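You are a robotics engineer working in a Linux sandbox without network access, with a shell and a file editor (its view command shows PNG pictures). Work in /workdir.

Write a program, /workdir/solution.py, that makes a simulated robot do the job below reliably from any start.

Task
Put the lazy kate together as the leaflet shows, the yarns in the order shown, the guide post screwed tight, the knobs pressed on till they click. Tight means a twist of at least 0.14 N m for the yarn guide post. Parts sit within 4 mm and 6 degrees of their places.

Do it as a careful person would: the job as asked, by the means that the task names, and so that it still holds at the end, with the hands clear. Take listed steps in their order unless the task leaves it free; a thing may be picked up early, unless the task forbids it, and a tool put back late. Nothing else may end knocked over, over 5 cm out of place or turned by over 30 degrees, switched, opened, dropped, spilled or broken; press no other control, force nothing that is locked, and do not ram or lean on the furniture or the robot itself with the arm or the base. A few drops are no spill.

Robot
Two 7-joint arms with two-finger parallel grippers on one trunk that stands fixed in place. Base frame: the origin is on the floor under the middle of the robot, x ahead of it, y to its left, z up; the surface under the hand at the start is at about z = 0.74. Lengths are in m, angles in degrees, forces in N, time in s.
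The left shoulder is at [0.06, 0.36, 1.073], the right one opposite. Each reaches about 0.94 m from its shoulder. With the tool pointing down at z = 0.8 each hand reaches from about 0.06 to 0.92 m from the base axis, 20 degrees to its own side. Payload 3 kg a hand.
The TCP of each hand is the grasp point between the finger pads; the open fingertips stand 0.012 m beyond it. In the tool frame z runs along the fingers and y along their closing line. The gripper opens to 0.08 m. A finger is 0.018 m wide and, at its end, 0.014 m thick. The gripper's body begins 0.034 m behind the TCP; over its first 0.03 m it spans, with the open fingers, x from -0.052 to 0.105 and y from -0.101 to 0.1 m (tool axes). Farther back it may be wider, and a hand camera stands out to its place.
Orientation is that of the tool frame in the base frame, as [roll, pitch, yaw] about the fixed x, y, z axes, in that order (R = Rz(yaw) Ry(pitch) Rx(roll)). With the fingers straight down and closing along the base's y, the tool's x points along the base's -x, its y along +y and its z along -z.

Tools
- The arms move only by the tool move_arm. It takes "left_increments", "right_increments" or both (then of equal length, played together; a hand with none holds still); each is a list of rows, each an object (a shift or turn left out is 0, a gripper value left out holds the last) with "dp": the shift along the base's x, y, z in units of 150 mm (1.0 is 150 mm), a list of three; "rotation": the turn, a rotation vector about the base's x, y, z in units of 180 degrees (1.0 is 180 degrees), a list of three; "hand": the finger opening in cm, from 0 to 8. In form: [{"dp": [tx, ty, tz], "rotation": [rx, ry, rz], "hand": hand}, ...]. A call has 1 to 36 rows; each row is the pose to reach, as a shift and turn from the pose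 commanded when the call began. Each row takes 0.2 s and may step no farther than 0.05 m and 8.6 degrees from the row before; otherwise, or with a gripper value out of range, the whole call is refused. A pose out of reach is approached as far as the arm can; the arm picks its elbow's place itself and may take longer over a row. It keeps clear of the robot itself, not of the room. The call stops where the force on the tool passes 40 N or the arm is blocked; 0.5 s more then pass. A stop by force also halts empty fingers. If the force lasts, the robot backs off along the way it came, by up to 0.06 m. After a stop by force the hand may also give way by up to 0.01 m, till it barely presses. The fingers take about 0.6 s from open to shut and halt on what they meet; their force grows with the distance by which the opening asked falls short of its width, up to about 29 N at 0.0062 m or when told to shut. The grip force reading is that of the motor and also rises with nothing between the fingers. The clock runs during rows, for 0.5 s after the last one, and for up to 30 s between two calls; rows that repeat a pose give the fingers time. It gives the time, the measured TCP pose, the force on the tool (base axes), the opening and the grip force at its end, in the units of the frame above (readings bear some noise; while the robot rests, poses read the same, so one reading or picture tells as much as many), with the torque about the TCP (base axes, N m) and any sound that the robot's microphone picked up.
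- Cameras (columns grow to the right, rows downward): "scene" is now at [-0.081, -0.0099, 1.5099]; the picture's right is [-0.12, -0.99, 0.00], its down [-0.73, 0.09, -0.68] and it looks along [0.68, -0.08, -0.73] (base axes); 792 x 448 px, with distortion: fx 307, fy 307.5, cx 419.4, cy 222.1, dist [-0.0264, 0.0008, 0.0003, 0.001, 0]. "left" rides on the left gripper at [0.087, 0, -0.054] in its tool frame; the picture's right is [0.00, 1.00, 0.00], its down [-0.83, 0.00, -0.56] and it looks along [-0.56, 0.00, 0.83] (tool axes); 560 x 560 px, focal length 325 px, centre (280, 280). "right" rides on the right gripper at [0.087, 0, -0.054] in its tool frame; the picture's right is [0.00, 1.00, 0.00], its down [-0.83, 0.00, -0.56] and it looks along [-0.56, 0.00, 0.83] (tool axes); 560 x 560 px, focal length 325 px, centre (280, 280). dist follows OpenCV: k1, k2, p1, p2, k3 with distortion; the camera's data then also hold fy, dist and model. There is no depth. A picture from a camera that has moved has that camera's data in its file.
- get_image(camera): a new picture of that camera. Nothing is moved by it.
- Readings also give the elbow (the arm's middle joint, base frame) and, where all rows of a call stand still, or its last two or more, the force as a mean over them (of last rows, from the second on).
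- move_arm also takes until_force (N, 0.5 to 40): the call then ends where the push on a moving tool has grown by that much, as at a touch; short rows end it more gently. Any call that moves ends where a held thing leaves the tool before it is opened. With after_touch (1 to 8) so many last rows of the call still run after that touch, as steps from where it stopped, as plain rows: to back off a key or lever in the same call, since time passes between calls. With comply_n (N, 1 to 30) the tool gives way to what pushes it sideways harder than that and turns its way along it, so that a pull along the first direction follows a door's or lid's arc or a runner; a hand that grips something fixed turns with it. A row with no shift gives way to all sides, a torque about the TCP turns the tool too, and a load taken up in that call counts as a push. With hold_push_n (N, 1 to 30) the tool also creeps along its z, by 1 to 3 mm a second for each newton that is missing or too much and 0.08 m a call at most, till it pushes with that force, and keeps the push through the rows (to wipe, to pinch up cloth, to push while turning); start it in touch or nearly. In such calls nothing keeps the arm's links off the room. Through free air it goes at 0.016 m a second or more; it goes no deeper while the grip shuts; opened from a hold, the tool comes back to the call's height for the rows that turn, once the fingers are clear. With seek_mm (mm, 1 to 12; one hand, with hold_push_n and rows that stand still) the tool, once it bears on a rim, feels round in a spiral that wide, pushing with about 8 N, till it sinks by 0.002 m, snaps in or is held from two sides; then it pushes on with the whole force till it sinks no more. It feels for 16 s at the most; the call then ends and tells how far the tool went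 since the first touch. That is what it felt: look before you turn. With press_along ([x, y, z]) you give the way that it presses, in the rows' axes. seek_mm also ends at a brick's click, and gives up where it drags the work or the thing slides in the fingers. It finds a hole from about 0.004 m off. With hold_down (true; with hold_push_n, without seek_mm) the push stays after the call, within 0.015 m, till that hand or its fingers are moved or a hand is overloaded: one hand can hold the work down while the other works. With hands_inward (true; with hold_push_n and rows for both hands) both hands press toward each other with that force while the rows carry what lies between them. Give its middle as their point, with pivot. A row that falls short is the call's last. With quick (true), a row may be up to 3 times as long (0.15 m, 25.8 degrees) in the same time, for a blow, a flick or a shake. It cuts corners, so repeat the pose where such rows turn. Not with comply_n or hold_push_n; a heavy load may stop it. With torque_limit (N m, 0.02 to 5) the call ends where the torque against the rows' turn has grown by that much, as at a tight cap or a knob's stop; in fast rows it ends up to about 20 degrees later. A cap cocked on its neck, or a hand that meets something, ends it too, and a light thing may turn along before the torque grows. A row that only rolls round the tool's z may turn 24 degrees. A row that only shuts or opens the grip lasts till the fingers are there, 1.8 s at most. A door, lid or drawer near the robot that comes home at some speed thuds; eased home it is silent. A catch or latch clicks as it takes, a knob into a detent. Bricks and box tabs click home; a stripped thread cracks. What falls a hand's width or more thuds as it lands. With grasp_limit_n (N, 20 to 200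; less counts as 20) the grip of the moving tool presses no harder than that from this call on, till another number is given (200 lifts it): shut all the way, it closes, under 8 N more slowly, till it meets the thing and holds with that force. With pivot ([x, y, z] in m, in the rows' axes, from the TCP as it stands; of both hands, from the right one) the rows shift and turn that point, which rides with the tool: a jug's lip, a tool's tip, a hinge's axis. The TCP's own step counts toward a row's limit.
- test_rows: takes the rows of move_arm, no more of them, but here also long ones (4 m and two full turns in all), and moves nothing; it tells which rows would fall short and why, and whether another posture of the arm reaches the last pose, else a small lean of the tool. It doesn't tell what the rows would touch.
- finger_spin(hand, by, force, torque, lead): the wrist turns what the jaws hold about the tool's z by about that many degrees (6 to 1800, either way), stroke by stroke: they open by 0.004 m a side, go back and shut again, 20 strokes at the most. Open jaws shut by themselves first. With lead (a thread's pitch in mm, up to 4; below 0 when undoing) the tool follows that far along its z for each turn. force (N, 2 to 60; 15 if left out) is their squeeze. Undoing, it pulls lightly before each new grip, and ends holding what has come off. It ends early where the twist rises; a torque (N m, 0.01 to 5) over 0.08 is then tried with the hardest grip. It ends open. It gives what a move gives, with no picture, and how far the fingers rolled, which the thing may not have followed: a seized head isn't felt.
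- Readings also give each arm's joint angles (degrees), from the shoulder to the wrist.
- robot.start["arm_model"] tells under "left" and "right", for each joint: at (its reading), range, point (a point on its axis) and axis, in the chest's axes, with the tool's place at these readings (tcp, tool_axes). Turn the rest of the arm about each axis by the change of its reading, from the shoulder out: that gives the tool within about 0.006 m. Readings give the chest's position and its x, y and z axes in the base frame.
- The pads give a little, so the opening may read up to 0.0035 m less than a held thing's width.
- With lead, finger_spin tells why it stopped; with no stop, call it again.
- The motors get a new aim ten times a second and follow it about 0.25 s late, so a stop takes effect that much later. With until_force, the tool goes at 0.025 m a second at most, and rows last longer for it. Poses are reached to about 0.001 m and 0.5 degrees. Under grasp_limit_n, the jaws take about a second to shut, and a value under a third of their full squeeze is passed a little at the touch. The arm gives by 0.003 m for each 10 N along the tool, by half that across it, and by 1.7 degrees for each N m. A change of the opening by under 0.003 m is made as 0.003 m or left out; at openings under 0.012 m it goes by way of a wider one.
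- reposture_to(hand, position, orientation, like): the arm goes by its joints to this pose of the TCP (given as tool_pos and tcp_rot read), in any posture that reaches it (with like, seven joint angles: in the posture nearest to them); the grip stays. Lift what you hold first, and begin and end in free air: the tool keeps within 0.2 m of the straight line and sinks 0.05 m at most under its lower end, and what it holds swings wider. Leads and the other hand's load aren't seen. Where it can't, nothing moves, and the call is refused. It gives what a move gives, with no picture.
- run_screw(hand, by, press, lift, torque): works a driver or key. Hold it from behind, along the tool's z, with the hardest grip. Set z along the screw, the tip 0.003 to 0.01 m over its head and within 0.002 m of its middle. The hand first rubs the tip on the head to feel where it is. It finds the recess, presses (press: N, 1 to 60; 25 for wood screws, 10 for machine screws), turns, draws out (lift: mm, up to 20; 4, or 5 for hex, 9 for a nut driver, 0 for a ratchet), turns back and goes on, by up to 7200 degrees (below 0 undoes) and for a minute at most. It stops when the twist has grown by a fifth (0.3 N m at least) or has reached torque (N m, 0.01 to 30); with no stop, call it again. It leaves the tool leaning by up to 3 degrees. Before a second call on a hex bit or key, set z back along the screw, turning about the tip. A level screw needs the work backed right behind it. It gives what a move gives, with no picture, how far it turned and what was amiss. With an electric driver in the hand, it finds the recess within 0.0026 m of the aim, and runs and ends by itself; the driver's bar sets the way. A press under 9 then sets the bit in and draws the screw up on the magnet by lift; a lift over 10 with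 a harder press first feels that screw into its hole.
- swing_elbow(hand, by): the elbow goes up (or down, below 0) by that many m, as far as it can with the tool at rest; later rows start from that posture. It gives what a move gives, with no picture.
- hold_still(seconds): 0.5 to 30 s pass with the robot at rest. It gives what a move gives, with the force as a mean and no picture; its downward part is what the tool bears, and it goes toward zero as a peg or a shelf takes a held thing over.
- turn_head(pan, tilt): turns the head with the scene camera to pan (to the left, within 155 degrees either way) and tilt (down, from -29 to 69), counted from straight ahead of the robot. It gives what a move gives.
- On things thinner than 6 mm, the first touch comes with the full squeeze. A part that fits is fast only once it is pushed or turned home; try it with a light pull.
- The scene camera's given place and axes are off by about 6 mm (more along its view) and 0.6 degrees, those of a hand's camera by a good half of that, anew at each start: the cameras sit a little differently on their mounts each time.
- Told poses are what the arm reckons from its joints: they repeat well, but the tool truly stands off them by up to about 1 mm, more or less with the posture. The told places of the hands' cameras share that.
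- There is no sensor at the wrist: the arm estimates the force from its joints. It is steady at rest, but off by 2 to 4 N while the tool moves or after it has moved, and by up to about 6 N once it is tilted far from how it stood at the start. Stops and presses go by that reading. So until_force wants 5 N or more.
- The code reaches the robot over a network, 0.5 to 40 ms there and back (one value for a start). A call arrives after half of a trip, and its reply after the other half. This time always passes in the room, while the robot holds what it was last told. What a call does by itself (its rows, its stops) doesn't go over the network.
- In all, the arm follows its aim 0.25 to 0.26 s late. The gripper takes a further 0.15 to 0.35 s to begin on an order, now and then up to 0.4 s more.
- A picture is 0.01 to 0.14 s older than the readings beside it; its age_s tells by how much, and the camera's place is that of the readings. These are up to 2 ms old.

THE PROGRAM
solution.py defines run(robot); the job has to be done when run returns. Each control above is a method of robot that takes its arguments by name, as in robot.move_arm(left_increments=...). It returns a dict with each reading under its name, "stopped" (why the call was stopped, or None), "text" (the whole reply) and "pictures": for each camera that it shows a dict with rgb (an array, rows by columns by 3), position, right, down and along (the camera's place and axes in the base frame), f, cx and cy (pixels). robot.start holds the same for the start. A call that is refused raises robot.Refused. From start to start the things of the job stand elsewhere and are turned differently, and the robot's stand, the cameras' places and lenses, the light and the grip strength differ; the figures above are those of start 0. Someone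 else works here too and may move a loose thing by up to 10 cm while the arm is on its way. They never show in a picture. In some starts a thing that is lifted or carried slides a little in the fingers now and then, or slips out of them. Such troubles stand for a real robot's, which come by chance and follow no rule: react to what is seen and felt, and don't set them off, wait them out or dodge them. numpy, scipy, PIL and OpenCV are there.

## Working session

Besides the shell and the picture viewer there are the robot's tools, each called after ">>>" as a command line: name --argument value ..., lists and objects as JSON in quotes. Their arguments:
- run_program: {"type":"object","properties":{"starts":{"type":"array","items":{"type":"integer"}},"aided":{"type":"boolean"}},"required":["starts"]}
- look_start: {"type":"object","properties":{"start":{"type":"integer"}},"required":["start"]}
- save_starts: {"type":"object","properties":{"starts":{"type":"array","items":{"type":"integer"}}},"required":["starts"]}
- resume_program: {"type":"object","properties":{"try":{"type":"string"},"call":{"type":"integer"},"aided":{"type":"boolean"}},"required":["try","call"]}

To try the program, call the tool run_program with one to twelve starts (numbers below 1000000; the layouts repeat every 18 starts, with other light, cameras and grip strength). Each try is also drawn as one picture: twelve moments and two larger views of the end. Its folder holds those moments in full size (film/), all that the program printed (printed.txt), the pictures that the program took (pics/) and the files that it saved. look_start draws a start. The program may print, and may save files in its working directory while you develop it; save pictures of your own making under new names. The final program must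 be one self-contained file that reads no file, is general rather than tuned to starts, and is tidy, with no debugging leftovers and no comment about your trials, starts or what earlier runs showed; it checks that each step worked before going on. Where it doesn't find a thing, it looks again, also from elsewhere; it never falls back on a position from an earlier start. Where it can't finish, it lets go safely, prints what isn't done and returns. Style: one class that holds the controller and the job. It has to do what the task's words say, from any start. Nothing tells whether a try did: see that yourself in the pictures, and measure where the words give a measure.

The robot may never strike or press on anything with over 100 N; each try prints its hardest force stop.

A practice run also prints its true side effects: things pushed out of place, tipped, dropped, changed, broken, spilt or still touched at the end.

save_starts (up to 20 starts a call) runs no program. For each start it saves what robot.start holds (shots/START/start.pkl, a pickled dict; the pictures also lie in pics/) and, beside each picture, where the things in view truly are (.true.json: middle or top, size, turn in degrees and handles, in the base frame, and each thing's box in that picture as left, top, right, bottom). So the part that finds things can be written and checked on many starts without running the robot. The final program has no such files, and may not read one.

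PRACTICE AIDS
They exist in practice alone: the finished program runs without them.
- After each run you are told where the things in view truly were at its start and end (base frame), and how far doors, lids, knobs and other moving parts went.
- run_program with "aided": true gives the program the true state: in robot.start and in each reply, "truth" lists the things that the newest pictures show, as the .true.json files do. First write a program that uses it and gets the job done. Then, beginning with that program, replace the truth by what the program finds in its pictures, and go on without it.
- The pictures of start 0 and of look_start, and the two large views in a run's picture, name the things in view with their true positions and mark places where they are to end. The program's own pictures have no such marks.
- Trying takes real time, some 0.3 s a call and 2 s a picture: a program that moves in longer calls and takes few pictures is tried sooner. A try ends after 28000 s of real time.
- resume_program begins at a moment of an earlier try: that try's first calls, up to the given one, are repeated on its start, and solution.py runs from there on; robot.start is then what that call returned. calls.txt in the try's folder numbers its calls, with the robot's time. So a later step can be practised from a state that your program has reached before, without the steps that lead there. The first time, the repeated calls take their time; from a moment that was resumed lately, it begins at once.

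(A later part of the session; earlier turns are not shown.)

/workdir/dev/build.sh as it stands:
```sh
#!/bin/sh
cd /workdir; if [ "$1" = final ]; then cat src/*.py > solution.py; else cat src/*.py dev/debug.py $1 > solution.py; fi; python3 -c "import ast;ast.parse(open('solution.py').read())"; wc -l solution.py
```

```bash
cd /workdir && sed -n 1,340p src/f_job.py
```

```text
# ---------------------------------------------------------------------------- the job
TRAVEL_STEP, CARRY_STEP, GENTLE_STEP, FEELING_STEP = 40 * MM, 25 * MM, 6 * MM, 2.5 * MM
GRIP_SLACK = 6 * MM         # how much less than a held part's width the opening may read
CALIBRATION_LOOKS = [(0, -20, 0.22), (-70, 0, 0.2), (-70, 25, 0.24), (0, 20, 0.2), (70, 25, 0.24),
                     (70, 0, 0.2)]
# Looks over the table, as (x, y) from the board's middle, yaw and tilt, for the left hand's half.
FIRST_LOOKS = [(0.06, 0.08, 0, 20), (0.06, 0.30, 0, 20)]
FURTHER_LOOKS = [(0.08, 0.30, -80, 15), (0.08, 0.12, 80, 15), (-0.18, 0.30, 0, 25),
                 (-0.18, 0.05, 0, 25), (0.22, 0.34, 0, 5)]


class KateAssembler:
    """Takes the robot through the leaflet's steps, and keeps track of where everything is.

    A step that goes wrong raises RuntimeError. It is then tried again from what is found.
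    """

    def __init__(self, robot):
        self.robot = robot
        self.troubles = (RuntimeError, robot.Refused)
        self.hands = [Record(name=name, side=side, shoulder=np.array([0.06, 0.36 * side, 1.073]),
                             mount=np.zeros(6), white=None, held=None, parked=False)
                      for name, side in (("right", -1), ("left", 1))]
        self.base = self.board = self.leaflet = self.yarns = None
        self.loose = []         # the parts that lie about
        self.entered = None     # the seat into which a part has been put but not yet been seen
        self.done = []          # the seats whose part is fast and was seen to sit right
        self.doubts = []        # points where things were not as they had been seen
        self.stuck = []         # points where parts couldn't be got at
        self.illusions = []     # what looked like parts from afar, but not from close by
        self.allowance = 0.0    # how much worse than usual a part may look, once one isn't found
        self.misses = 0         # how often the part in the hand has failed to go in
        self.blocked = None     # the point that the part in the hand is being moved away from
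        self.fastened = False   # whether the last part was felt to be tight or heard to click
        self.take_readings(robot.start)

    # ------------------------------------------------------------------------ the robot
    def take_readings(self, reply):
        for hand in self.hands:
            if f"{hand.name}_tool_pos" in reply:
                angles = reply[f"{hand.name}_tcp_rot"]
                hand.tool = pose(reply[f"{hand.name}_tool_pos"],
                                 Rotation.from_euler("xyz", angles, degrees=True).as_matrix())
                hand.gap = reply[f"{hand.name}_finger_gap"]
                hand.force = np.array(reply[f"{hand.name}_ft_force"])
                hand.elbow = np.array(reply[f"{hand.name}_elbow"])
                hand.joints = reply[f"{hand.name}_joint angles"]

    def call(self, control, **arguments):
        reply = getattr(self.robot, control)(**arguments)
        self.take_readings(reply)
        if hand := self.holder():
            if hand.gap < hand.held.shape.width - GRIP_SLACK:
                self.lose_part(hand)
        if "snap" in reply["text"] or "click" in reply["text"]:
            self.fastened = True
        return reply

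    def play(self, hand, rows, **options):
        return self.call("move_arm", **{f"{hand.name}_increments": rows}, **options)

    def move(self, hand, waypoints, step, gap=None, **options):
        """Move through some poses; tell why the move was stopped, if it was."""
        hand.parked = False
        path = path_through(hand, waypoints, step)
        for first in range(0, len(path), 20):
            rows = rows_for(hand, path[first:first + 20])
            if gap is not None and abs(gap - hand.gap) > 3 * MM:
                rows[0]["hand"] = 100.0 * gap
            if stopped := self.play(hand, rows, **options)["stopped"]:
                return stopped
        return None

    def go(self, hand, waypoints, step, gap=None):
        """Move through free air."""
        stopped = self.move(hand, waypoints, step, gap)
        if stopped or np.linalg.norm(hand.tool.p - waypoints[-1].p) > 10 * MM:
            raise RuntimeError(f"the {hand.name} arm didn't get there: {stopped}")

    def lower(self, hand, waypoints, step, force):
        """Go down through some poses, and stop at what is touched twice at the same height."""
        touched_at = np.inf
        while self.move(hand, waypoints, step, until_force=force):
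            height = hand.tool.p[2]
            if height < waypoints[-1].p[2] + 4 * MM or height > touched_at - MM:
                return
            touched_at = height
            waypoints = [w for w in waypoints if w.p[2] < height]
            self.move(hand, [shifted(hand.tool, 3 * MM * UP)], GENTLE_STEP)

    def grip(self, hand, gap):
        self.play(hand, [{"hand": 100.0 * gap}])

    def reachable(self, hand, waypoints):
        path = path_through(hand, waypoints, 1.0)
        some = [path[i] for i in np.unique(np.linspace(0, len(path) - 1, 36).round().astype(int))]
        reply = self.robot.test_rows(**{f"{hand.name}_increments": rows_for(hand, some)})
        return not any("would fall short" in key for key in reply)

    def set_out(self, hand, plans, gap=None):
        """Go to the first pose of the best plan that the arm can carry out, and give that plan."""
        for other in self.hands:
            if other is not hand:
                self.park(other)
        return self.travel(hand, plans, gap)

    def travel(self, hand, plans, gap):
        """Move fast only at a safe height, and feel the way down from there."""
        start = lifted(hand.tool, max(gap or 0.0, hand.gap), hand.held)
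        if start.p[2] > hand.tool.p[2] + 2 * MM:
            self.go(hand, [start], CARRY_STEP)
        self.ease_arm(hand)
        scene, widest = self.scene(), max(gap or 0.0, hand.gap)
        for plan in islice(plans, 60):
            goal = plan.poses[0]
            waypoints = route(scene, hand, lifted(goal, widest, hand.held), widest)
            if waypoints and self.reachable(hand, waypoints + plan.poses):
                self.go(hand, waypoints, CARRY_STEP if hand.held else TRAVEL_STEP, gap)
                if waypoints[-1].p[2] > goal.p[2] + MM:
                    self.lower(hand, [goal], GENTLE_STEP, 9.0)
                if hand.tool.p[2] > goal.p[2] + 6 * MM:
                    self.look_again_at(hand.tool.p, f"something is in the {hand.name} hand's way")
                return plan
        raise RuntimeError(f"the {hand.name} hand finds no clear way")

    def ease_arm(self, hand):
        """Bring an arm whose shoulder has wound up, or whose elbow has sunk, to its usual posture."""
        if max(abs(hand.joints[0]), abs(hand.joints[2])) > (150 if hand.held else 115):
            self.move(hand, [within_reach(hand, pose([*hand.tool.p[:2], 1.08], hand.tool.R))], CARRY_STEP)
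            self.call("reposture_to", hand=hand.name, position=[0.5, 0.36 * hand.side, 1.08],
                      orientation=[180.0, 0.0, 180.0], like=[0, -15, 0, 140, 0, 50, 0])
        elif elbow_lean(hand) > 35 and hand.tool.R[2, 2] < -0.8:
            self.call("swing_elbow", hand=hand.name, by=0.3)

    def park(self, hand):
        if not hand.parked:
            places = [pose([0.40, 0.46 * hand.side, z], attitude(yaw, 0))
                      for z, yaw in product((1.05, 1.0), (0, -40 * hand.side))]
            self.travel(hand, (Record(poses=[place]) for place in places), None)
            hand.parked = True

    def look(self, hand):
        """A picture from a hand's camera, with the hand's own parts marked as hidden."""
        view = make_view(self.call("get_image", camera=hand.name)["pictures"][hand.name], hand.mount)
        view.tool = hand.tool
        if hand.white is not None:
            view.white = hand.white
        for corners in box_corners(hand_boxes(hand.gap)[:5]):
            mask_out(view, to_world(hand.tool, corners))
        return view

    def overview(self, hand, target, yaw, tilt, distance=0.40):
        self.set_out(hand, overview_plans(hand, target, yaw, tilt, distance),
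                     None if hand.held else WIDE_OPEN)
        return self.look(hand)

    def close_look(self, hand, target, radius, earlier):
        self.set_out(hand, look_plans(self.scene(), hand, target, radius, earlier), WIDE_OPEN)
        return self.look(hand)

    # ------------------------------------------------------------------------ what is where
    def holder(self):
        return next((hand for hand in self.hands if hand.held), None)

    def nearer_hand(self, point):
        """The hand at work, unless the point is far off for it and the other hand is nearer."""
        return min(self.hands, key=lambda hand: 0.1 * hand.parked
                   + max(np.linalg.norm((point - hand.shoulder)[:2]), 0.62))

    def filled(self):
        return self.done + ([self.entered] if self.entered and not self.holder() else [])

    def seated(self, base):
        return [placed(seat.shape, compose(base, pose(seat.middle))) for seat in self.filled()]

    def scene(self):
        return make_scene(self.base, self.board, self.leaflet, self.loose + self.seated(self.base))

    def missing(self, shape):
        known = self.loose + self.filled() + [hand.held for hand in self.hands if hand.held]
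        return sum(thing.shape is shape for thing in known) < shape.count

    def forget(self, part):
        self.loose = [other for other in self.loose if other is not part]

    def look_again_at(self, point, trouble):
        """Break off a step, to go on after a new look around a point."""
        self.doubts.append(point)
        raise RuntimeError(trouble)

    def lose_part(self, hand):
        """Let go of whatever the fingers have shut on instead of their part."""
        name, point = hand.held.shape.name, hand.tool.p
        self.let_go(hand, point[2])
        self.look_again_at(point, f"the {name} has slipped out of the fingers")

    def fit_base(self, hand, views, guess, give):
        """Fit the base to what the parts leave to be seen of it."""
        parts = self.loose + self.seated(guess)
        return fit_flat([hiding(view, parts + carried(hand, view)) for view in views],
                        base_edges, guess, give)

    def find_base(self, hand):
        """Look for the base from above, first where it was last seen."""
        guess = self.base or pose([0.62, -0.05, TABLE_Z + BOARD_HEIGHT + BASE_HEIGHT])
        for aside, yaw in ((0.0, 0), (0.15, 0), (-0.15, 0), (0.0, -50 * hand.side)):
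            middle = shifted(guess, np.array([0.0, aside, 0.0]))
            view = self.overview(hand, middle.p, yaw, 15)
            base = find_flat(view, base_edges, middle, (0.18, 0.22), range(-36, 37, 3))
            base = self.fit_base(hand, [view], base, 3 * MM)
            if base.score > 0.45:
                self.base = base
                return
        raise RuntimeError("the base isn't found")

    def calibrate(self, hand):
        """Find how a hand's camera truly sits, from looks at the bushes from several sides."""
        middle = to_world(self.base, BUSHES[1])
        views, pixels = [], []
        for yaw, tilt, distance in CALIBRATION_LOOKS:
            view = self.overview(hand, middle, heading(middle - hand.shoulder) + yaw, tilt, distance)
            base = find_flat(view, base_edges, self.base, (25 * MM, 25 * MM), range(-3, 4))
            bushes = [fit_bush([view], bush) for bush in to_world(base, BUSHES)]
            if min(bush.score for bush in bushes) > 0.35:
                views.append(view)
                pixels.append(project(view, [bush.p for bush in bushes]))
        if len(views) >= len(CALIBRATION_LOOKS) - 1:
            mount, base, error = calibrate(views, pixels, self.base)
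            if error < 0.8:
                hand.mount, self.base = mount, base
                return
        self.find_base(hand)
        raise RuntimeError(f"the {hand.name} camera's pictures of the base don't agree")

    def find_board(self, hand):
        guess = pose(self.base.p - BASE_HEIGHT * UP)
        for yaw in (0, 40, -40):
            view = self.overview(hand, guess.p + [0.08, 0.0, 0.0], yaw, 20, 0.45)
            board = find_flat(view, board_edges, guess, (0.14, 0.14), range(-6, 7))
            if board.score > 0.45:
                self.board = pose([*board.p[:2], guess.p[2]], board.R)
                return view
        raise RuntimeError("the board isn't found")

    def balance_white(self, hand, view):
        """Take the colour of the grey board as this camera's white."""
        points = to_world(self.board, level_grid((0, 0), BOARD_HALF, 0.0, 5 * MM)).reshape(-1, 3)
        bare = floor_under(self.scene().slabs, points) < self.board.p[2] + MM
        hand.white = np.median(tone_at(view, points[bare & in_sight(view, points)]), axis=0)
        view.white = hand.white

    def read_leaflet(self, hand):
        middle = to_world(self.board, [0.27, 0.0, 0.0]) * [1, 1, 0]
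        middle[2] = TABLE_Z + LEAFLET_HALF[0] * np.sin(np.radians(LEAFLET_SLOPE)) + 4 * MM
        guess = pose(middle, self.board.R @ turn("y", -LEAFLET_SLOPE))
        for aside in (0.0, -0.12, 0.12):
            view = self.overview(hand, middle + [0.0, aside, 0.0], 0, -20)
            leaflet = find_flat(view, leaflet_edges, guess, (0.1, 0.2), range(-12, 13, 2))
            if leaflet.score > 0.42 and (yarns := read_yarns(view, leaflet)) is not None:
                self.leaflet, self.yarns = leaflet, yarns
                return
        raise RuntimeError("the leaflet can't be read")

    def add_parts(self, hand, target, yaw, tilt, distance=0.40):
        """Look at a stretch of the table: forget the parts that are gone, and add missing ones."""
        view = self.overview(hand, target, yaw, tilt, distance)
        if hand.white is None:
            self.balance_white(hand, view)
        view = hiding(view, carried(hand, view))
        self.loose = [part for part in self.loose if not is_gone(view, self.scene(), part)]
        view = hiding(view, self.scene().parts)
        middle = np.r_[target[:2], TABLE_Z]
        for shape in filter(self.missing, (BOBBIN, KNOB, PAD, SPINDLE, POST)):
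            for part in spot_parts(view, self.scene(), shape, middle, (0.7 * distance,) * 2,
                                   self.allowance):
                if not any(other.shape is shape and np.linalg.norm(other.p - part.p) < 20 * MM
                           and part.score < other.score + 0.1 for other in self.illusions):
                    self.loose.append(part)

    def sweep_table(self, hand, looks):
        for x, y, yaw, tilt in looks:
            if any(self.missing(seat.shape) for seat in SEATS):
                self.add_parts(hand, to_world(self.board, [x, y * hand.side, 0.0]),
                               yaw * hand.side, tilt)

    def search(self, rounds=(FIRST_LOOKS, FURTHER_LOOKS)):
        """Look for missing parts where they were last, and then all over the table."""
        while self.doubts:
            target = np.r_[self.doubts.pop()[:2], self.board.p[2]]
            hand = self.nearer_hand(target)
            for yaw in (0, 70, -70):
                if yaw == 0 or any(self.missing(seat.shape) for seat in SEATS):
                    self.add_parts(hand, target, heading(target - hand.shoulder) + yaw, 18, 0.32)
        for looks in rounds:
            for hand in sorted(self.hands, key=lambda hand: hand.parked):
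                self.sweep_table(hand, looks)

    def inspect(self, hand, part):
        """Measure a loose part from close by; give it anew."""
        shape = part.shape
        radius = 30 * MM if shape is SPINDLE and part.R[2, 2] < 0.9 else shape.radius
        views = [self.close_look(hand, part.p, radius, [])]
        while len(views) < 4:
            views.append(self.close_look(hand, part.p, radius, views))
            best, lead = refit_part(part, views, self.scene())
            if lead > 0.08 or best.score < 0.2:
                break
        self.forget(part)
        if best.score < 0.3 or best.colour < 0.35:
            self.illusions.append(part)
            self.look_again_at(part.p, f"the {shape.name} isn't where it was seen")
        if shape is not SPINDLE and best.R[2, 2] > np.cos(np.radians(6 if shape is KNOB else 4)):
            best.R = np.eye(3)
        if shape is BOBBIN:
            best.yarn = yarn_of(best, views, self.yarns)
        self.loose.append(best)
        return best

    def follow_base(self, hand, views):
        """Refit the base to some pictures; look for it anew if it has been moved."""
        base = self.fit_base(hand, views, self.base, 1.5 * MM)
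        if base.count < 40:
            return
        if base.score < 0.38 or np.linalg.norm(base.p - self.base.p) > 4 * MM:
            self.find_base(hand)
            raise RuntimeError("the base wasn't where it had been")
        self.base = base

    # ------------------------------------------------------------------------ taking parts
    def plans_for(self, hand, part, seat):
        """Grasps for a part: straight for its seat if that can be, else by way of a set-down."""
        scene = self.scene()
        if self.blocked is not None:
            yield from indirect_plans(scene, hand, part, self.set_down_plans(seat))
        elif any(any(direct_plans(scene, other, part, seat)) for other in self.hands):
            yield from direct_plans(scene, hand, part, seat)
        else:
            yield from indirect_plans(scene, hand, part, self.set_down_plans(seat))
```

```bash
cd /workdir && sed -n 340,660p src/f_job.py
```

```text
            yield from indirect_plans(scene, hand, part, self.set_down_plans(seat))

    def set_down_plans(self, seat):
        if self.blocked is not None:
            return lambda scene, hand, held: aside_plans(scene, hand, held, self.blocked)
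        return lambda scene, hand, held: staging_plans(scene, self.hands, hand, held, seat)

    def best_hand(self, part, seat):
        offers = [(plan.cost, hand) for hand in self.hands
                  for plan in islice(self.plans_for(hand, part, seat), 1)]
        return min(offers, key=lambda offer: offer[0])[1] if offers else None

    def choose(self, seat):
        """The part for a seat: of those that fit, the one that stands straightest and nearest."""
        def fitting():
            return [part for part in self.loose if part.shape is seat.shape
                    and (seat.shape is not BOBBIN or part.yarn in (seat.index, None))]

        if not fitting():
            self.search()
        if not fitting():
            self.allowance, self.illusions = min(self.allowance + 0.08, 0.16), self.illusions[-1:]
            raise RuntimeError(f"no {seat.name} is found")
        goal = to_world(self.base, seat.middle)
        return min(fitting(), key=lambda part: np.linalg.norm(part.p - goal) - 0.3 * part.R[2, 2]
                   - (part.yarn == seat.index)
                   + sum(np.linalg.norm(part.p - point) < 20 * MM for point in self.stuck))

    def fetch(self, seat):
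        """Pick up the part for a seat, or else a part that is in its way."""
        self.blocked = None
        part = self.choose(seat)
        part = self.inspect(self.nearer_hand(part.p), part)
        if seat.shape is BOBBIN and part.yarn != seat.index:
            return
        if hand := self.best_hand(part, seat):
            return self.pick_up(hand, part, seat)
        self.blocked = part.p
        blockers, others = self.neighbours(part)
        pushers = [hand for hand in self.hands if any(push_plans(self.scene(), hand, part))]
        for other in blockers if pushers else blockers + others:
            other = self.inspect(self.nearer_hand(other.p), other)
            if hand := self.best_hand(other, seat):
                return self.pick_up(hand, other, seat)
        if pushers:
            return self.push(min(pushers, key=lambda hand: stretch(hand, pose(part.p, DOWN))), part)
        self.stuck.append(part.p)
        self.look_again_at(part.p, f"the {seat.name} can't be got at")

    def neighbours(self, part):
        """The loose parts near a part: those without which it could be gripped, and the others."""
        blockers, others = [], []
        for other in sorted(self.loose, key=lambda other: np.linalg.norm(other.p - part.p))[1:]:
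            if other.shape is not SPINDLE and np.linalg.norm(other.p - part.p) < 0.17:
                scene = without(self.scene(), other)
                freed = any(any(grasp_plans(scene, hand, part, (0, 20, 62, 90))) for hand in self.hands)
                (blockers if freed else others).append(other)
        return blockers, others

    def push(self, hand, part):
        """Push a part out of a tight place."""
        _, start, end = self.set_out(hand, push_plans(self.scene(), hand, part), 0.0).poses
        self.lower(hand, [start], GENTLE_STEP, 9.0)
        if hand.tool.p[2] < start.p[2] + 3 * MM:
            self.move(hand, [end], GENTLE_STEP, until_force=9.0)
            self.move(hand, [shifted(hand.tool, 4 * MM * unit(start.p - end.p))], GENTLE_STEP)
        self.forget(part)
        self.look_again_at(part.p, f"the {part.shape.name} had to be pushed clear")

    def pick_up(self, hand, part, seat):
        shape = part.shape
        plan = self.set_out(hand, self.plans_for(hand, part, seat), opening_for(shape))
        slack = (np.eye(3), [3 * MM, 3 * MM, 0.4 * MM, 0.5, 0.5, 0.5])
        seen = fit_part(shape, part, [self.look(hand)], slack, reaches=(8.0, 5.0, 3.0, 2.0, 1.5),
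                        floor=floor_for(shape, part, self.scene()))
        shift = (seen.p - part.p) * [1, 1, 0]
        if seen.score < 0.4 * part.score or np.linalg.norm(shift) > 3.5 * MM:
            self.look_again_at(part.p, f"the {shape.name} isn't where it was")
        over, grasp = (shifted(tool, shift) for tool in plan.poses)
        self.lower(hand, [shifted(over, -2 * MM * UP), grasp], GENTLE_STEP, 9.0)
        if np.linalg.norm(hand.tool.p - grasp.p) < 2.5 * MM:
            self.grip(hand, 0.0)
            if -GRIP_SLACK < hand.gap - shape.width < 3 * MM:
                self.forget(part)
                hand.held, self.fastened, self.misses = plan.held, False, 0
                hand.held.p = to_local(hand.tool, part.p + shift) * [1, 0, 1]
                self.go(hand, [shifted(grasp, (BUSH_DEPTH + 20 * MM) * UP)], GENTLE_STEP)
                if shape is POST:
                    self.measure_held(hand, [self.look(hand)])
                return
            self.grip(hand, opening_for(shape))
        self.go(hand, [over], GENTLE_STEP)
        self.look_again_at(part.p, f"the fingers didn't get round the {shape.name}")

    def measure_held(self, hand, views):
        """Find how the part lies in the fingers."""
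        held = fit_held(hand.held, views)
        if held.score > 0.15:
            hand.held = held

    # ------------------------------------------------------------------------ placing parts
    def let_go(self, hand, top):
        """Open the fingers, and lift them clear of some height."""
        shape, hand.held = hand.held.shape, None
        self.grip(hand, opening_for(shape))
        self.go(hand, [clear_above(hand.tool, top)], 2 * GENTLE_STEP)

    def set_down(self, hand, plans):
        plan = self.set_out(hand, plans(self.scene(), hand, hand.held))
        self.measure_held(hand, [self.look(hand)])
        touching = holding(hand.held, plan.spot, plan.yaw, plan.lean)
        self.lower(hand, [shifted(touching, 20 * MM * UP), shifted(touching, -MM * UP)],
                   FEELING_STEP, 6.0)
        if hand.tool.p[2] > touching.p[2] + 18 * MM:
            self.go(hand, [plan.poses[0]], GENTLE_STEP)
            self.look_again_at(plan.spot, f"something is under the {hand.held.shape.name}")
        self.loose.append(placed(plan.after.shape, plan.after, plan.after.yarn, score=0.0))
        self.let_go(hand, surface(plan.after)[:, 2].max())

    def deliver(self, hand, seat):
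        """Put the held part into its seat if it lies right for that, and else set it down."""
        self.entered = None
        if (self.blocked is None and self.misses < 3
                and any(insert_plans(self.scene(), hand, hand.held, seat))):
            self.insert(hand, seat)
        else:
            self.set_down(hand, self.set_down_plans(seat))

    def aim(self, hand, seat):
        """Measure the held part and its seat; give the plan, the seat's mouth and its axis."""
        plan = self.set_out(hand, insert_plans(self.scene(), hand, hand.held, seat))
        views = [self.look(hand)]
        self.go(hand, [plan.poses[1]], CARRY_STEP)
        views.append(self.look(hand))
        self.measure_held(hand, views)
        self.follow_base(hand, views)
        views = [hiding(view, carried(hand, view)) for view in views]
        mouth = axis = to_world(self.base, seat.mouth)
        if seat.shape is SPINDLE:
            mouth = axis = fit_bush(views, mouth).p
        elif seat.shape is not POST:
            mouth, score = fit_tip(views, self.base, seat)
            if score < 0.3:
                self.find_base(hand)
                raise RuntimeError(f"the spindle for the {seat.name} doesn't show")
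        return plan, mouth, axis

    def insert(self, hand, seat):
        plan, mouth, axis = self.aim(hand, seat)
        if not fit_to_insert(hand.held):
            return
        at_mouth, on_axis = (holding(hand.held, point, plan.yaw) for point in (mouth, axis))
        way = [shifted(at_mouth, -min(plan.depth + 2 * MM, 12 * MM) * UP)]
        if plan.depth > 12 * MM:
            way += [shifted(on_axis, -depth * UP) for depth in (min(plan.depth, 30 * MM), plan.depth)]
        self.entered = seat
        self.go(hand, [shifted(at_mouth, 20 * MM * UP)], 2 * GENTLE_STEP)
        self.lower(hand, [shifted(at_mouth, 4 * MM * UP)] + way, FEELING_STEP, 7.0)
        if -3 * MM < at_mouth.p[2] - hand.tool.p[2] < seat.entry:
            self.play(hand, [{}] * 3, hold_push_n=8, seek_mm=3 + 2 * self.misses,
                      press_along=[0, 0, -1])
        if at_mouth.p[2] - hand.tool.p[2] < seat.entry:
            self.misses += 1
            self.go(hand, [shifted(hand.tool, 30 * MM * UP)], GENTLE_STEP)
            raise RuntimeError(f"the {seat.name} didn't go in")
        if seat.shape is KNOB:
            self.press(hand, 22.0)
        self.let_go(hand, max(mouth[2], to_world(self.base, seat.middle)[2] + seat.shape.length / 2)
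                    + (25 * MM if seat.shape is POST else 0.0))

    def press(self, hand, most):
        """Push down, a little harder each time, until a knob clicks; then ease off."""
        pushes = 0
        while not self.fastened and hand.force[2] < most and pushes < 8:
            self.play(hand, [{"dp": [0.0, 0.0, -1.5 * MM / 0.15]}] * 2)
            pushes += 1
        self.play(hand, [{"dp": [0.0, 0.0, max(hand.force[2], 0.0) * 0.3 * MM / 0.15]}])

    def from_above(self, hand, point, gap):
        """Take the hand, pointing straight down, to just above a point; give the pose there."""
        tools = [pose(point, attitude(easy_yaw(hand, point) + yaw, 0)) for yaw in (0, 30, -30, 60, -60)]
        plans = (Record(poses=[shifted(tool, 45 * MM * UP), tool]) for tool in tools)
        return self.set_out(hand, plans, gap).poses[1]

    def tighten(self, hand, post):
        """Screw the post down till it takes a twist well above what is asked."""
        grasp = self.from_above(hand, post.p + UP * (POST.grip[0] - POST.length / 2), opening_for(POST))
        self.lower(hand, [grasp], GENTLE_STEP, 9.0)
        for _ in range(4):
            reply = self.call("finger_spin", hand=hand.name, by=1200, lead=1, torque=0.25, force=20)
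            if "torque asked for" in str(reply["stopped"]):
                self.fastened = True
                break
        self.grip(hand, opening_for(POST))
        self.go(hand, [shifted(hand.tool, 55 * MM * UP)], 2 * GENTLE_STEP)

    def press_home(self, hand, knob):
        """Press a knob on with the shut fingertips."""
        touching = self.from_above(hand, knob.p + UP * (KNOB.length / 2 + FINGERTIP), 0.0)
        self.lower(hand, [shifted(touching, 8 * MM * UP), shifted(touching, -3 * MM * UP)],
                   FEELING_STEP, 7.0)
        self.press(hand, 32.0)
        self.go(hand, [shifted(touching, 30 * MM * UP)], 2 * GENTLE_STEP)

    def examine(self, hand, seat):
        """The part in a seat as the pictures show it, or None."""
        middle, views = to_world(self.base, seat.middle), []
        for _ in range(2):
            views.append(self.close_look(hand, middle, max(seat.shape.radius, 15 * MM), views))
        self.follow_base(hand, views)
        home = compose(self.base, pose(seat.middle))
        slack = (np.eye(3), [2 * MM, 2 * MM, 3 * MM, 2.0, 2.0, 0.01])
        fits = [fit_part(seat.shape, shifted(home, rise * MM * UP), views, slack, floor=self.base.p[2])
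                for rise in (0, 3, 6)]
        part = max(fits, key=lambda fit: fit.score)
        if seat.shape is BOBBIN:
            part.yarn = yarn_of(part, views, self.yarns)
        return part if part.score > 0.22 and part.colour > 0.3 else None

    def secure(self, seat):
        """Look at the part in a seat; make it fast if it isn't, and else note it as done."""
        hand = self.nearer_hand(to_world(self.base, seat.middle))
        part = self.examine(hand, seat)
        if part is None:
            self.entered = None
            self.look_again_at(to_world(self.base, seat.middle), f"the {seat.name} isn't in its place")
        off = to_local(self.base, part.p) - seat.middle
        if seat.shape is POST and not (self.fastened and off[2] < 2 * MM):
            self.tighten(hand, pose([*to_world(self.base, STUD)[:2], part.p[2]]))
        elif seat.shape is KNOB and not (self.fastened and off[2] < 2 * MM):
            self.press_home(hand, part)
        elif off[2] > 2.5 * MM:
            raise RuntimeError(f"the {seat.name} doesn't sit right down")
        else:
            self.done.append(seat)
            self.entered = None

    # ------------------------------------------------------------------------ the steps
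    def persist(self, action, finished):
        """Repeat an action until something is finished, and carry on after setbacks."""
        setbacks = 0
        for _ in range(40):
            if finished():
                return
            try:
                action()
            except self.troubles as trouble:
                print(f"Setback: {trouble}")
                setbacks += 1
                if setbacks > 11:
                    break
        raise RuntimeError("too many setbacks")

    def get_ready(self):
        """Find the base, set up both cameras, and read the leaflet."""
        right, left = self.hands
        if not self.base:
            self.find_base(right)
        elif not right.mount.any():
            self.calibrate(right)
        elif not self.board:
            self.balance_white(right, self.find_board(right))
        elif not self.leaflet:
            self.read_leaflet(right)
            self.sweep_table(right, FIRST_LOOKS)
        else:
            self.calibrate(left)
            self.sweep_table(left, FIRST_LOOKS)
            self.search([FURTHER_LOOKS])

    def advance(self, seat):
        """Do the next thing that a seat needs."""
        if self.doubts:
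            self.search()
        elif hand := self.holder():
            self.deliver(hand, seat)
        elif self.entered:
            self.secure(seat)
        else:
            self.fetch(seat)

    def put_away(self, hand):
        """Set down what a hand still holds: on a free spot, or else right where it is."""
        self.blocked, self.entered = self.base.p, None
        try:
            self.set_down(hand, self.set_down_plans(None))
        except self.troubles:
            if hand.held:
                self.lower(hand, [pose([*hand.tool.p[:2], TABLE_Z], hand.tool.R)], FEELING_STEP, 6.0)
                self.let_go(hand, hand.tool.p[2])

    def withdraw(self):
        """Leave both hands empty and clear of the work."""
        if hand := self.holder():
            self.put_away(hand)
        for hand in self.hands:
            self.park(hand)

    def assemble(self):
        try:
            self.persist(self.get_ready, lambda: self.hands[1].mount.any())
            for seat in SEATS:
                self.persist(lambda: self.advance(seat), lambda: any(s is seat for s in self.done))
                print(f"The {seat.name} is in its place.")
        except RuntimeError as trouble:
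            print(f"Giving up: {trouble}")
        try:
            self.persist(self.withdraw, lambda: all(hand.parked for hand in self.hands))
        except RuntimeError:
            print("The hands could not be drawn back.")
        left_over = [seat.name for seat in SEATS[len(self.done):]]
        print("Not done: " + ", ".join(left_over) if left_over else "The lazy kate is assembled.")


def run(robot):
    KateAssembler(robot).assemble()
```

```bash
cd /workdir && dev/build.sh && cat dev/lg.sh
```

```text
2141 solution.py
#!/bin/sh
# lg.sh run from-pattern lines
grep -v "^ *$" /workdir/runs/$1/printed.txt | sed -n "/$2/,\$p" | grep -v "   ! \|  base\|exam\|lower:" | sed 's/yNone //; s/, /,/g' | cut -c1-${4:-150} | uniq | head -$3
```

>>> run_program --starts '[11,115,123,125]' --aided true

```text
start 11: the program ran to its end; ended at 984 s after 608 calls; force stops 0; side effects: none; picture: runs/021_start11/film.png
truly, at the start (base frame, m): steel spindle middle [0.685, 0.095, 0.814], turned -90.0 degrees; cork brake pad middle [0.462, 0.103, 0.752], turned 93.0 degrees; red yarn bobbin middle [0.423, -0.274, 0.785], turned -168.0 degrees; steel spindle middle [0.685, 0.15, 0.814], turned -90.0 degrees; cork brake pad middle [0.613, 0.256, 0.752], turned -127.0 degrees; white yarn bobbin middle [0.455, -0.099, 0.788], turned -174.0 degrees; steel spindle middle [0.685, 0.205, 0.814], turned -90.0 degrees; cork brake pad middle [0.731, 0.276, 0.752], turned 110.0 degrees; blue yarn bobbin middle [0.463, -0.385, 0.788], turned 49.0 degrees; end knob middle [0.747, 0.144, 0.759], turned -35.0 degrees; end knob middle [0.549, 0.165, 0.759], turned 123.0 degrees; end knob middle [0.449, 0.011, 0.759], turned -80.0 degrees; yarn guide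 post middle [0.463, -0.464, 0.761], turned 29.0 degrees; kate base middle [0.575, -0.12, 0.77], turned -90.0 degrees; grey work board middle [0.595, -0.12, 0.757], turned -90.0 degrees; lazy kate leaflet middle [0.888, -0.12, 0.873], turned -92.0 degrees
truly, at the end (base frame, m): steel spindle middle [0.596, -0.216, 0.819], turned -101.0 degrees; cork brake pad middle [0.596, -0.216, 0.782], turned 100.0 degrees; red yarn bobbin middle [0.596, -0.025, 0.827], turned -124.0 degrees; cork brake pad middle [0.596, -0.12, 0.782], turned -128.0 degrees; white yarn bobbin middle [0.596, -0.12, 0.827], turned -175.0 degrees; blue yarn bobbin middle [0.595, -0.216, 0.827], turned 52.0 degrees; end knob middle [0.596, -0.025, 0.883], turned -39.0 degrees; end knob middle [0.596, -0.12, 0.883], turned 133.0 degrees; end knob middle [0.596, -0.216, 0.883], turned -77.0 degrees; yarn guide post middle [0.526, -0.12, 0.816], turned -72.0 degrees
                                                                                                                                                                                                                                                                                                                                                                                                                                                                                                                                                                                                                                                                                                                                                                                                                                                                                                                                                                                                                                                                                                                                                                                                                                                                                                                                                                                                                                                                                                   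                                                                                                                                                                                                                                                                                                                                                                                                                                                                                                                                                                                                                                                                                                                                                                                                                                                                                                                                                                                 
317:the spindle has slipped out of the fingers; 984:The lazy kate is assembled.
clock 984.1 pics 128 real 1498

start 115: the program ran to its end; ended at 955 s after 577 calls; force stops 1, the hardest at 40 N; side effects: none; picture: runs/021_start115/film.png
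truly, at the start (base frame, m): steel spindle middle [0.785, 0.145, 0.814], turned -90.0 degrees; cork brake pad middle [0.846, 0.283, 0.752], turned -99.0 degrees; red yarn bobbin middle [0.783, -0.332, 0.788], turned 7.0 degrees; steel spindle middle [0.785, 0.2, 0.814], turned -90.0 degrees; cork brake pad middle [0.545, 0.042, 0.752], turned 165.0 degrees; white yarn bobbin middle [0.678, -0.422, 0.788], turned 80.0 degrees; steel spindle middle [0.785, 0.255, 0.814], turned -90.0 degrees; cork brake pad middle [0.585, 0.128, 0.752], turned 19.0 degrees; blue yarn bobbin middle [0.847, -0.414, 0.788], turned -139.0 degrees; end knob middle [0.561, -0.084, 0.759], turned -69.0 degrees; end knob middle [0.662, 0.16, 0.759], turned -90.0 degrees; end knob middle [0.641, 0.107, 0.759], turned -80.0 degrees; yarn guide post middle [0.564, -0.424, 0.761], turned -28.0 degrees; kate base middle [0.675, -0.07, 0.77], turned -90.0 degrees; grey work board middle [0.695, -0.07, 0.757], turned -90.0 degrees
truly, at the end (base frame, m): steel spindle middle [0.697, -0.165, 0.819], turned -59.0 degrees; red yarn bobbin middle [0.697, 0.024, 0.827], turned 37.0 degrees; cork brake pad middle [0.697, -0.165, 0.782], turned 157.0 degrees; white yarn bobbin middle [0.697, -0.071, 0.827], turned 117.0 degrees; cork brake pad middle [0.697, -0.07, 0.782], turned 35.0 degrees; blue yarn bobbin middle [0.697, -0.165, 0.827], turned -125.0 degrees; end knob middle [0.697, -0.165, 0.883], turned -97.0 degrees; end knob middle [0.697, 0.025, 0.883], turned -94.0 degrees; end knob middle [0.697, -0.07, 0.883], turned -65.0 degrees; yarn guide post middle [0.627, -0.07, 0.816], turned 91.0 degrees
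                                                                                                                                                                                                                                                                                                                                                                                                                                                                                                                                                                                                                                                                                                                                                                                                                                                                                                                                                                                                                                                                                                                                                                                                                                                                                                                                                                                                                                                                                                                                                                                                                                                                                                                                                                                                                                                                                                                                                                                                                                                                                                                                                                                                                                                                                                                                                                                                                                                                                                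                                    
955:The lazy kate is assembled.
clock 955.2 pics 122 real 1489

start 123: the program ran to its end; ended at 977 s after 605 calls; force stops 0; side effects: none; picture: runs/021_start123/film.png
truly, at the start (base frame, m): steel spindle middle [0.785, 0.195, 0.814], turned -90.0 degrees; cork brake pad middle [0.555, 0.058, 0.752], turned 89.0 degrees; red yarn bobbin middle [0.555, -0.268, 0.788], turned 99.0 degrees; steel spindle middle [0.785, 0.25, 0.814], turned -90.0 degrees; cork brake pad middle [0.69, 0.307, 0.752], turned -153.0 degrees; white yarn bobbin middle [0.553, -0.151, 0.788], turned 104.0 degrees; steel spindle middle [0.785, 0.305, 0.814], turned -90.0 degrees; cork brake pad middle [0.569, 0.206, 0.752], turned -177.0 degrees; blue yarn bobbin middle [0.776, -0.346, 0.788], turned 160.0 degrees; end knob middle [0.696, 0.392, 0.755], turned 131.0 degrees; end knob middle [0.643, 0.225, 0.759], turned 109.0 degrees; end knob middle [0.77, 0.36, 0.759], turned 157.0 degrees; yarn guide post middle [0.645, -0.385, 0.761], turned -159.0 degrees; kate base middle [0.675, -0.02, 0.77], turned -90.0 degrees; grey work board middle [0.695, -0.02, 0.757], turned -90.0 degrees
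truly, at the end (base frame, m): steel spindle middle [0.696, -0.115, 0.819], turned -149.0 degrees; cork brake pad middle [0.696, -0.116, 0.782], turned 104.0 degrees; red yarn bobbin middle [0.695, 0.074, 0.827], turned 114.0 degrees; white yarn bobbin middle [0.696, -0.02, 0.827], turned 102.0 degrees; blue yarn bobbin middle [0.696, -0.116, 0.827], turned 174.0 degrees; end knob middle [0.696, 0.074, 0.883], turned 129.0 degrees; end knob middle [0.696, -0.115, 0.883], turned -176.0 degrees; end knob middle [0.696, -0.021, 0.883], turned 156.0 degrees; yarn guide post middle [0.626, -0.021, 0.816], turned -98.0 degrees
                                                                                                                                                                                                                                                                                                                                                                                                                                                                                                                                                                                                                                                                                                                                                                                                                                                                                                                                                                                                                                                                                                                                                                                                                                                                                                                                                                                                                                                                                                                                                                                                                                                                                                                                                                                                                                       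                                                                                                                                                                                                                                                                                                                                                                                                                                                                                                                                                                                                                                                                                             
977:The lazy kate is assembled.
clock 976.9 pics 127 real 1442

start 125: the program ran to its end; ended at 997 s after 610 calls; force stops 0; side effects: none; picture: runs/021_start125/film.png
truly, at the start (base frame, m): steel spindle middle [0.685, 0.095, 0.814], turned -90.0 degrees; cork brake pad middle [0.458, -0.131, 0.752], turned -74.0 degrees; red yarn bobbin middle [0.641, -0.463, 0.788], turned -141.0 degrees; steel spindle middle [0.685, 0.15, 0.814], turned -90.0 degrees; cork brake pad middle [0.729, 0.214, 0.752], turned 3.0 degrees; white yarn bobbin middle [0.559, -0.448, 0.788], turned 87.0 degrees; steel spindle middle [0.685, 0.205, 0.814], turned -90.0 degrees; cork brake pad middle [0.467, 0.076, 0.752], turned -109.0 degrees; blue yarn bobbin middle [0.568, -0.335, 0.788], turned 27.0 degrees; end knob middle [0.589, 0.094, 0.759], turned -2.0 degrees; end knob middle [0.734, 0.269, 0.759], turned -82.0 degrees; end knob middle [0.627, 0.266, 0.759], turned 112.0 degrees; yarn guide post middle [0.511, -0.517, 0.761], turned -20.0 degrees; kate base middle [0.575, -0.12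, 0.77], turned -90.0 degrees; grey work board middle [0.595, -0.12, 0.757], turned -90.0 degrees; lazy kate leaflet middle [0.884, -0.155, 0.873], turned -91.0 degrees
truly, at the end (base frame, m): steel spindle middle [0.596, -0.215, 0.819], turned -89.0 degrees; red yarn bobbin middle [0.595, -0.025, 0.827], turned -141.0 degrees; white yarn bobbin middle [0.596, -0.12, 0.827], turned 85.0 degrees; cork brake pad middle [0.597, -0.12, 0.782], turned -112.0 degrees; blue yarn bobbin middle [0.596, -0.215, 0.827], turned 28.0 degrees; end knob middle [0.596, -0.215, 0.883], turned -16.0 degrees; end knob middle [0.596, -0.025, 0.883], turned -79.0 degrees; end knob middle [0.596, -0.12, 0.883], turned 110.0 degrees; yarn guide post middle [0.526, -0.12, 0.816], turned 91.0 degrees
                                                                                                                                                                                                                                                                                                                                                                                                                                                                                                                                                                                                                                                                                                                                                                                                                                                                                                                                                                                                                                                                                                                                                                                                                                                                                                                                                                                                                                                                                                                                                                                                                                                                  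                                                                                                                                                                                                                                                                                                                                                                                                                                                                                                                                                                                                                                                                                                                                                                                                                                 
934:the knob isn't where it was; 997:The lazy kate is assembled.
clock 996.7 pics 124 real 1548
```

```bash
cd /workdir && grep -n "stopped\|!" runs/021_start115/printed.txt | cut -c1-260 | head -40; echo; grep -n "post truth\|tightened\|TRUTH" runs/021_start*/printed.txt | cut -c1-200 | head -60
```

```text
38:[142|30]    ! ['stopped in row 16 (right hand): the force on the tool changed by as much as was asked; the commanded pose now '] [0.6269, -0.0706, 0.8261] F [0.0, 1.2, -0.9] gap 0.025
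39:[144|30]    ! ['stopped in row 5 (right hand): the force on the tool changed by as much as was asked; the commanded pose now l'] [0.6276, -0.0703, 0.8262] F [-0.7, -0.8, 0.5] gap 0.025
44:[223|32]    ! ['fingers rolled: 1070.0'] [0.6274, -0.071, 0.8249] F [-0.8, -0.9, -0.8] gap 0.0399
45:[275|32]    ! ['fingers rolled: 363.0', 'stopped: the twist at the wrist rose to the torque asked for'] [0.6271, -0.0708, 0.8245] F [0.8, 0.9, -1.7] gap 0.0389
86:[464|58]    ! ['stopped in row 7 (right hand): the force on the tool passed its limit at 40 N (the readings are from after the'] [0.5469, 0.0403, 0.7613] F [-0.6, 1.2, 2.2] gap 0.0558
168:[824|106]    ! ['stopped in row 16 (right hand): the force on the tool changed by as much as was asked; the commanded pose now '] [0.6976, -0.1669, 0.8846] F [-0.8, -0.1, -0.3] gap 0.0235
170:[828|106]    ! ['heard: snap'] [0.6985, -0.1668, 0.8834] F [0.3, -0.5, 9.5] gap 0.0235
185:[889|113]    ! ['heard: snap'] [0.6983, -0.0705, 0.8848] F [-1.1, 0.3, 19.6] gap 0.0241
200:[942|120]    ! ['heard: snap'] [0.6988, 0.0239, 0.8849] F [-1.4, -0.2, 20.4] gap 0.0241

runs/021_start11/printed.txt:31:[122|24]   TRUTH moved yarn guide post [0.525, -0.151, 0.815] T 0 yaw -150.0
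runs/021_start11/printed.txt:47:[279|32]   tightened True
runs/021_start11/printed.txt:48:[279|32]   post truth [([0.527, -0.12, 0.82], -61.0)]
runs/021_start11/printed.txt:51:[284|34]   post truth [([0.526, -0.12, 0.816], -72.0)]
runs/021_start11/printed.txt:59:[321|37]   TRUTH moved steel spindle [0.572, -0.228, 0.841] T 0 yaw -100.0
runs/021_start115/printed.txt:30:[114|24]   TRUTH moved yarn guide post [0.625, -0.101, 0.815] T 0 yaw -1.0
runs/021_start115/printed.txt:46:[278|32]   tightened True
runs/021_start115/printed.txt:47:[278|32]   post truth [([0.627, -0.07, 0.82], 104.0)]
runs/021_start115/printed.txt:50:[283|34]   post truth [([0.627, -0.07, 0.816], 91.0)]
runs/021_start123/printed.txt:31:[110|24]   TRUTH moved yarn guide post [0.625, -0.043, 0.793] T 87 yaw -180.0
runs/021_start123/printed.txt:42:[147|29]   TRUTH moved yarn guide post [0.659, -0.02, 0.815] T 0 yaw -150.0
runs/021_start123/printed.txt:58:[306|37]   tightened True
runs/021_start123/printed.txt:59:[306|37]   post truth [([0.627, -0.021, 0.82], -76.0)]
runs/021_start123/printed.txt:62:[310|39]   post truth [([0.626, -0.021, 0.816], -98.0)]
runs/021_start125/printed.txt:30:[120|24]   TRUTH moved yarn guide post [0.525, -0.153, 0.815] T 0 yaw 1.0
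runs/021_start125/printed.txt:46:[278|32]   tightened True
runs/021_start125/printed.txt:47:[278|32]   post truth [([0.527, -0.12, 0.82], 106.0)]
runs/021_start125/printed.txt:50:[284|34]   post truth [([0.526, -0.12, 0.816], 91.0)]
runs/021_start125/printed.txt:198:[934|115]   TRUTH moved end knob [0.707, 0.244, 0.759] T 0 yaw -82.0
```

```bash
cd /workdir && sed -n 78,95p runs/021_start115/printed.txt | cut -c1-260; grep -n "46[0-9]\.\|45[0-9]\." runs/021_start115/calls.txt | cut -c1-200 | head -30
```

```text
[429|53]   lower: left [0.4, 0.3, 1.1] F [0.5, -1.0, 2.0] att [-35.0, -0.0, 0.0] left el16
[437|55]   base [0.1, -0.0, -0.1] -0.06 s0.73 n393
[437|55]   exam ('spindle [0.6986, 0.025, 0.8198] ax[-0.0, -0.0, 1.0] s0.44/1.00 yNone err[1.6, -0.0, 0.8] T0', [-0.0, 0.1, -0.2])
The left spindle is in its place.
[440|55]   lower: left [0.4, 0.3, 0.1] F [-1.6, -0.3, 0.6] att [-138.0, 4.0, -0.0] left el1
[447|56]   lower: left [0.1, -0.2, -0.1] F [-0.4, 1.4, 1.9] att [-33.0, 4.0, 0.0] left el11
[447|57]   refit 2 cork pad [0.5464, 0.0419, 0.752] ax[-0.0, 0.0, 1.0] s0.56/0.98 yNone err[1.4, -0.1, -0.0] T0 lead 1.56
[462|57]   lower: left [-0.1, 0.1, 0.4] F [0.4, -0.9, -0.7] att [15.0, -0.0, 0.0] right el39
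[464|58]    ! ['stopped in row 7 (right hand): the force on the tool passed its limit at 40 N (the readings are from after the'] [0.5469, 0.0403, 0.7613] F [-0.6, 1.2, 2.2] gap 0.0558
[464|58]   lower: left [0.1, -0.8, 0.8] F [-0.6, 1.2, 2.2] att [15.0, -0.0, 0.0] right el39
[468|58] PICKED cork pad right gap 0.0394
[471|58]   elbow right 38->17 [0.2, -0.16, 1.29] [-115.1, -34.8, 153.0, 108.4, 22.9, 42.0, 9.9] None
[478|60]   held s0.48 [-1.1, -0.7, 8.5] d [-1.1, -0.7, -0.9] slant 1.1 (was 0.0) roll 0.2 err[2.1, -1.3, -0.2] T0 TRUE[0.6, 1.1, 8.3] T0
[478|60]   base [-0.4, -1.7, 0.3] 0.40 s0.64 n396
[478|60]   tip [-0.3, 0.7, 0.0] s0.48
[488|60]   lower: left [0.0, -0.8, 0.6] F [0.2, 0.2, 0.2] att [15.0, 1.0, 0.0] right el31
[504|62]   base [-0.8, 0.6, -1.7] 0.55 s0.59 n353
[504|62]   exam ('cork pad [0.6976, -0.1655, 0.7812] ax[-0.01, -0.0, 1.0] s0.50/0.92 yNone err[0.6, -0.5, -0.8] T0', [-0.7, 0.5, -0.1])
245:245 450.5 s move_arm
246:246 450.6 s test_rows
247:247 453.9 s move_arm
248:248 455.3 s test_rows
249:249 459.1 s move_arm
250:250 462.3 s move_arm
251:251 462.4 s get_image
252:252 464.4 s move_arm
253:253 466.1 s move_arm
254:254 468.2 s move_arm
255:255 469.7 s move_arm
```

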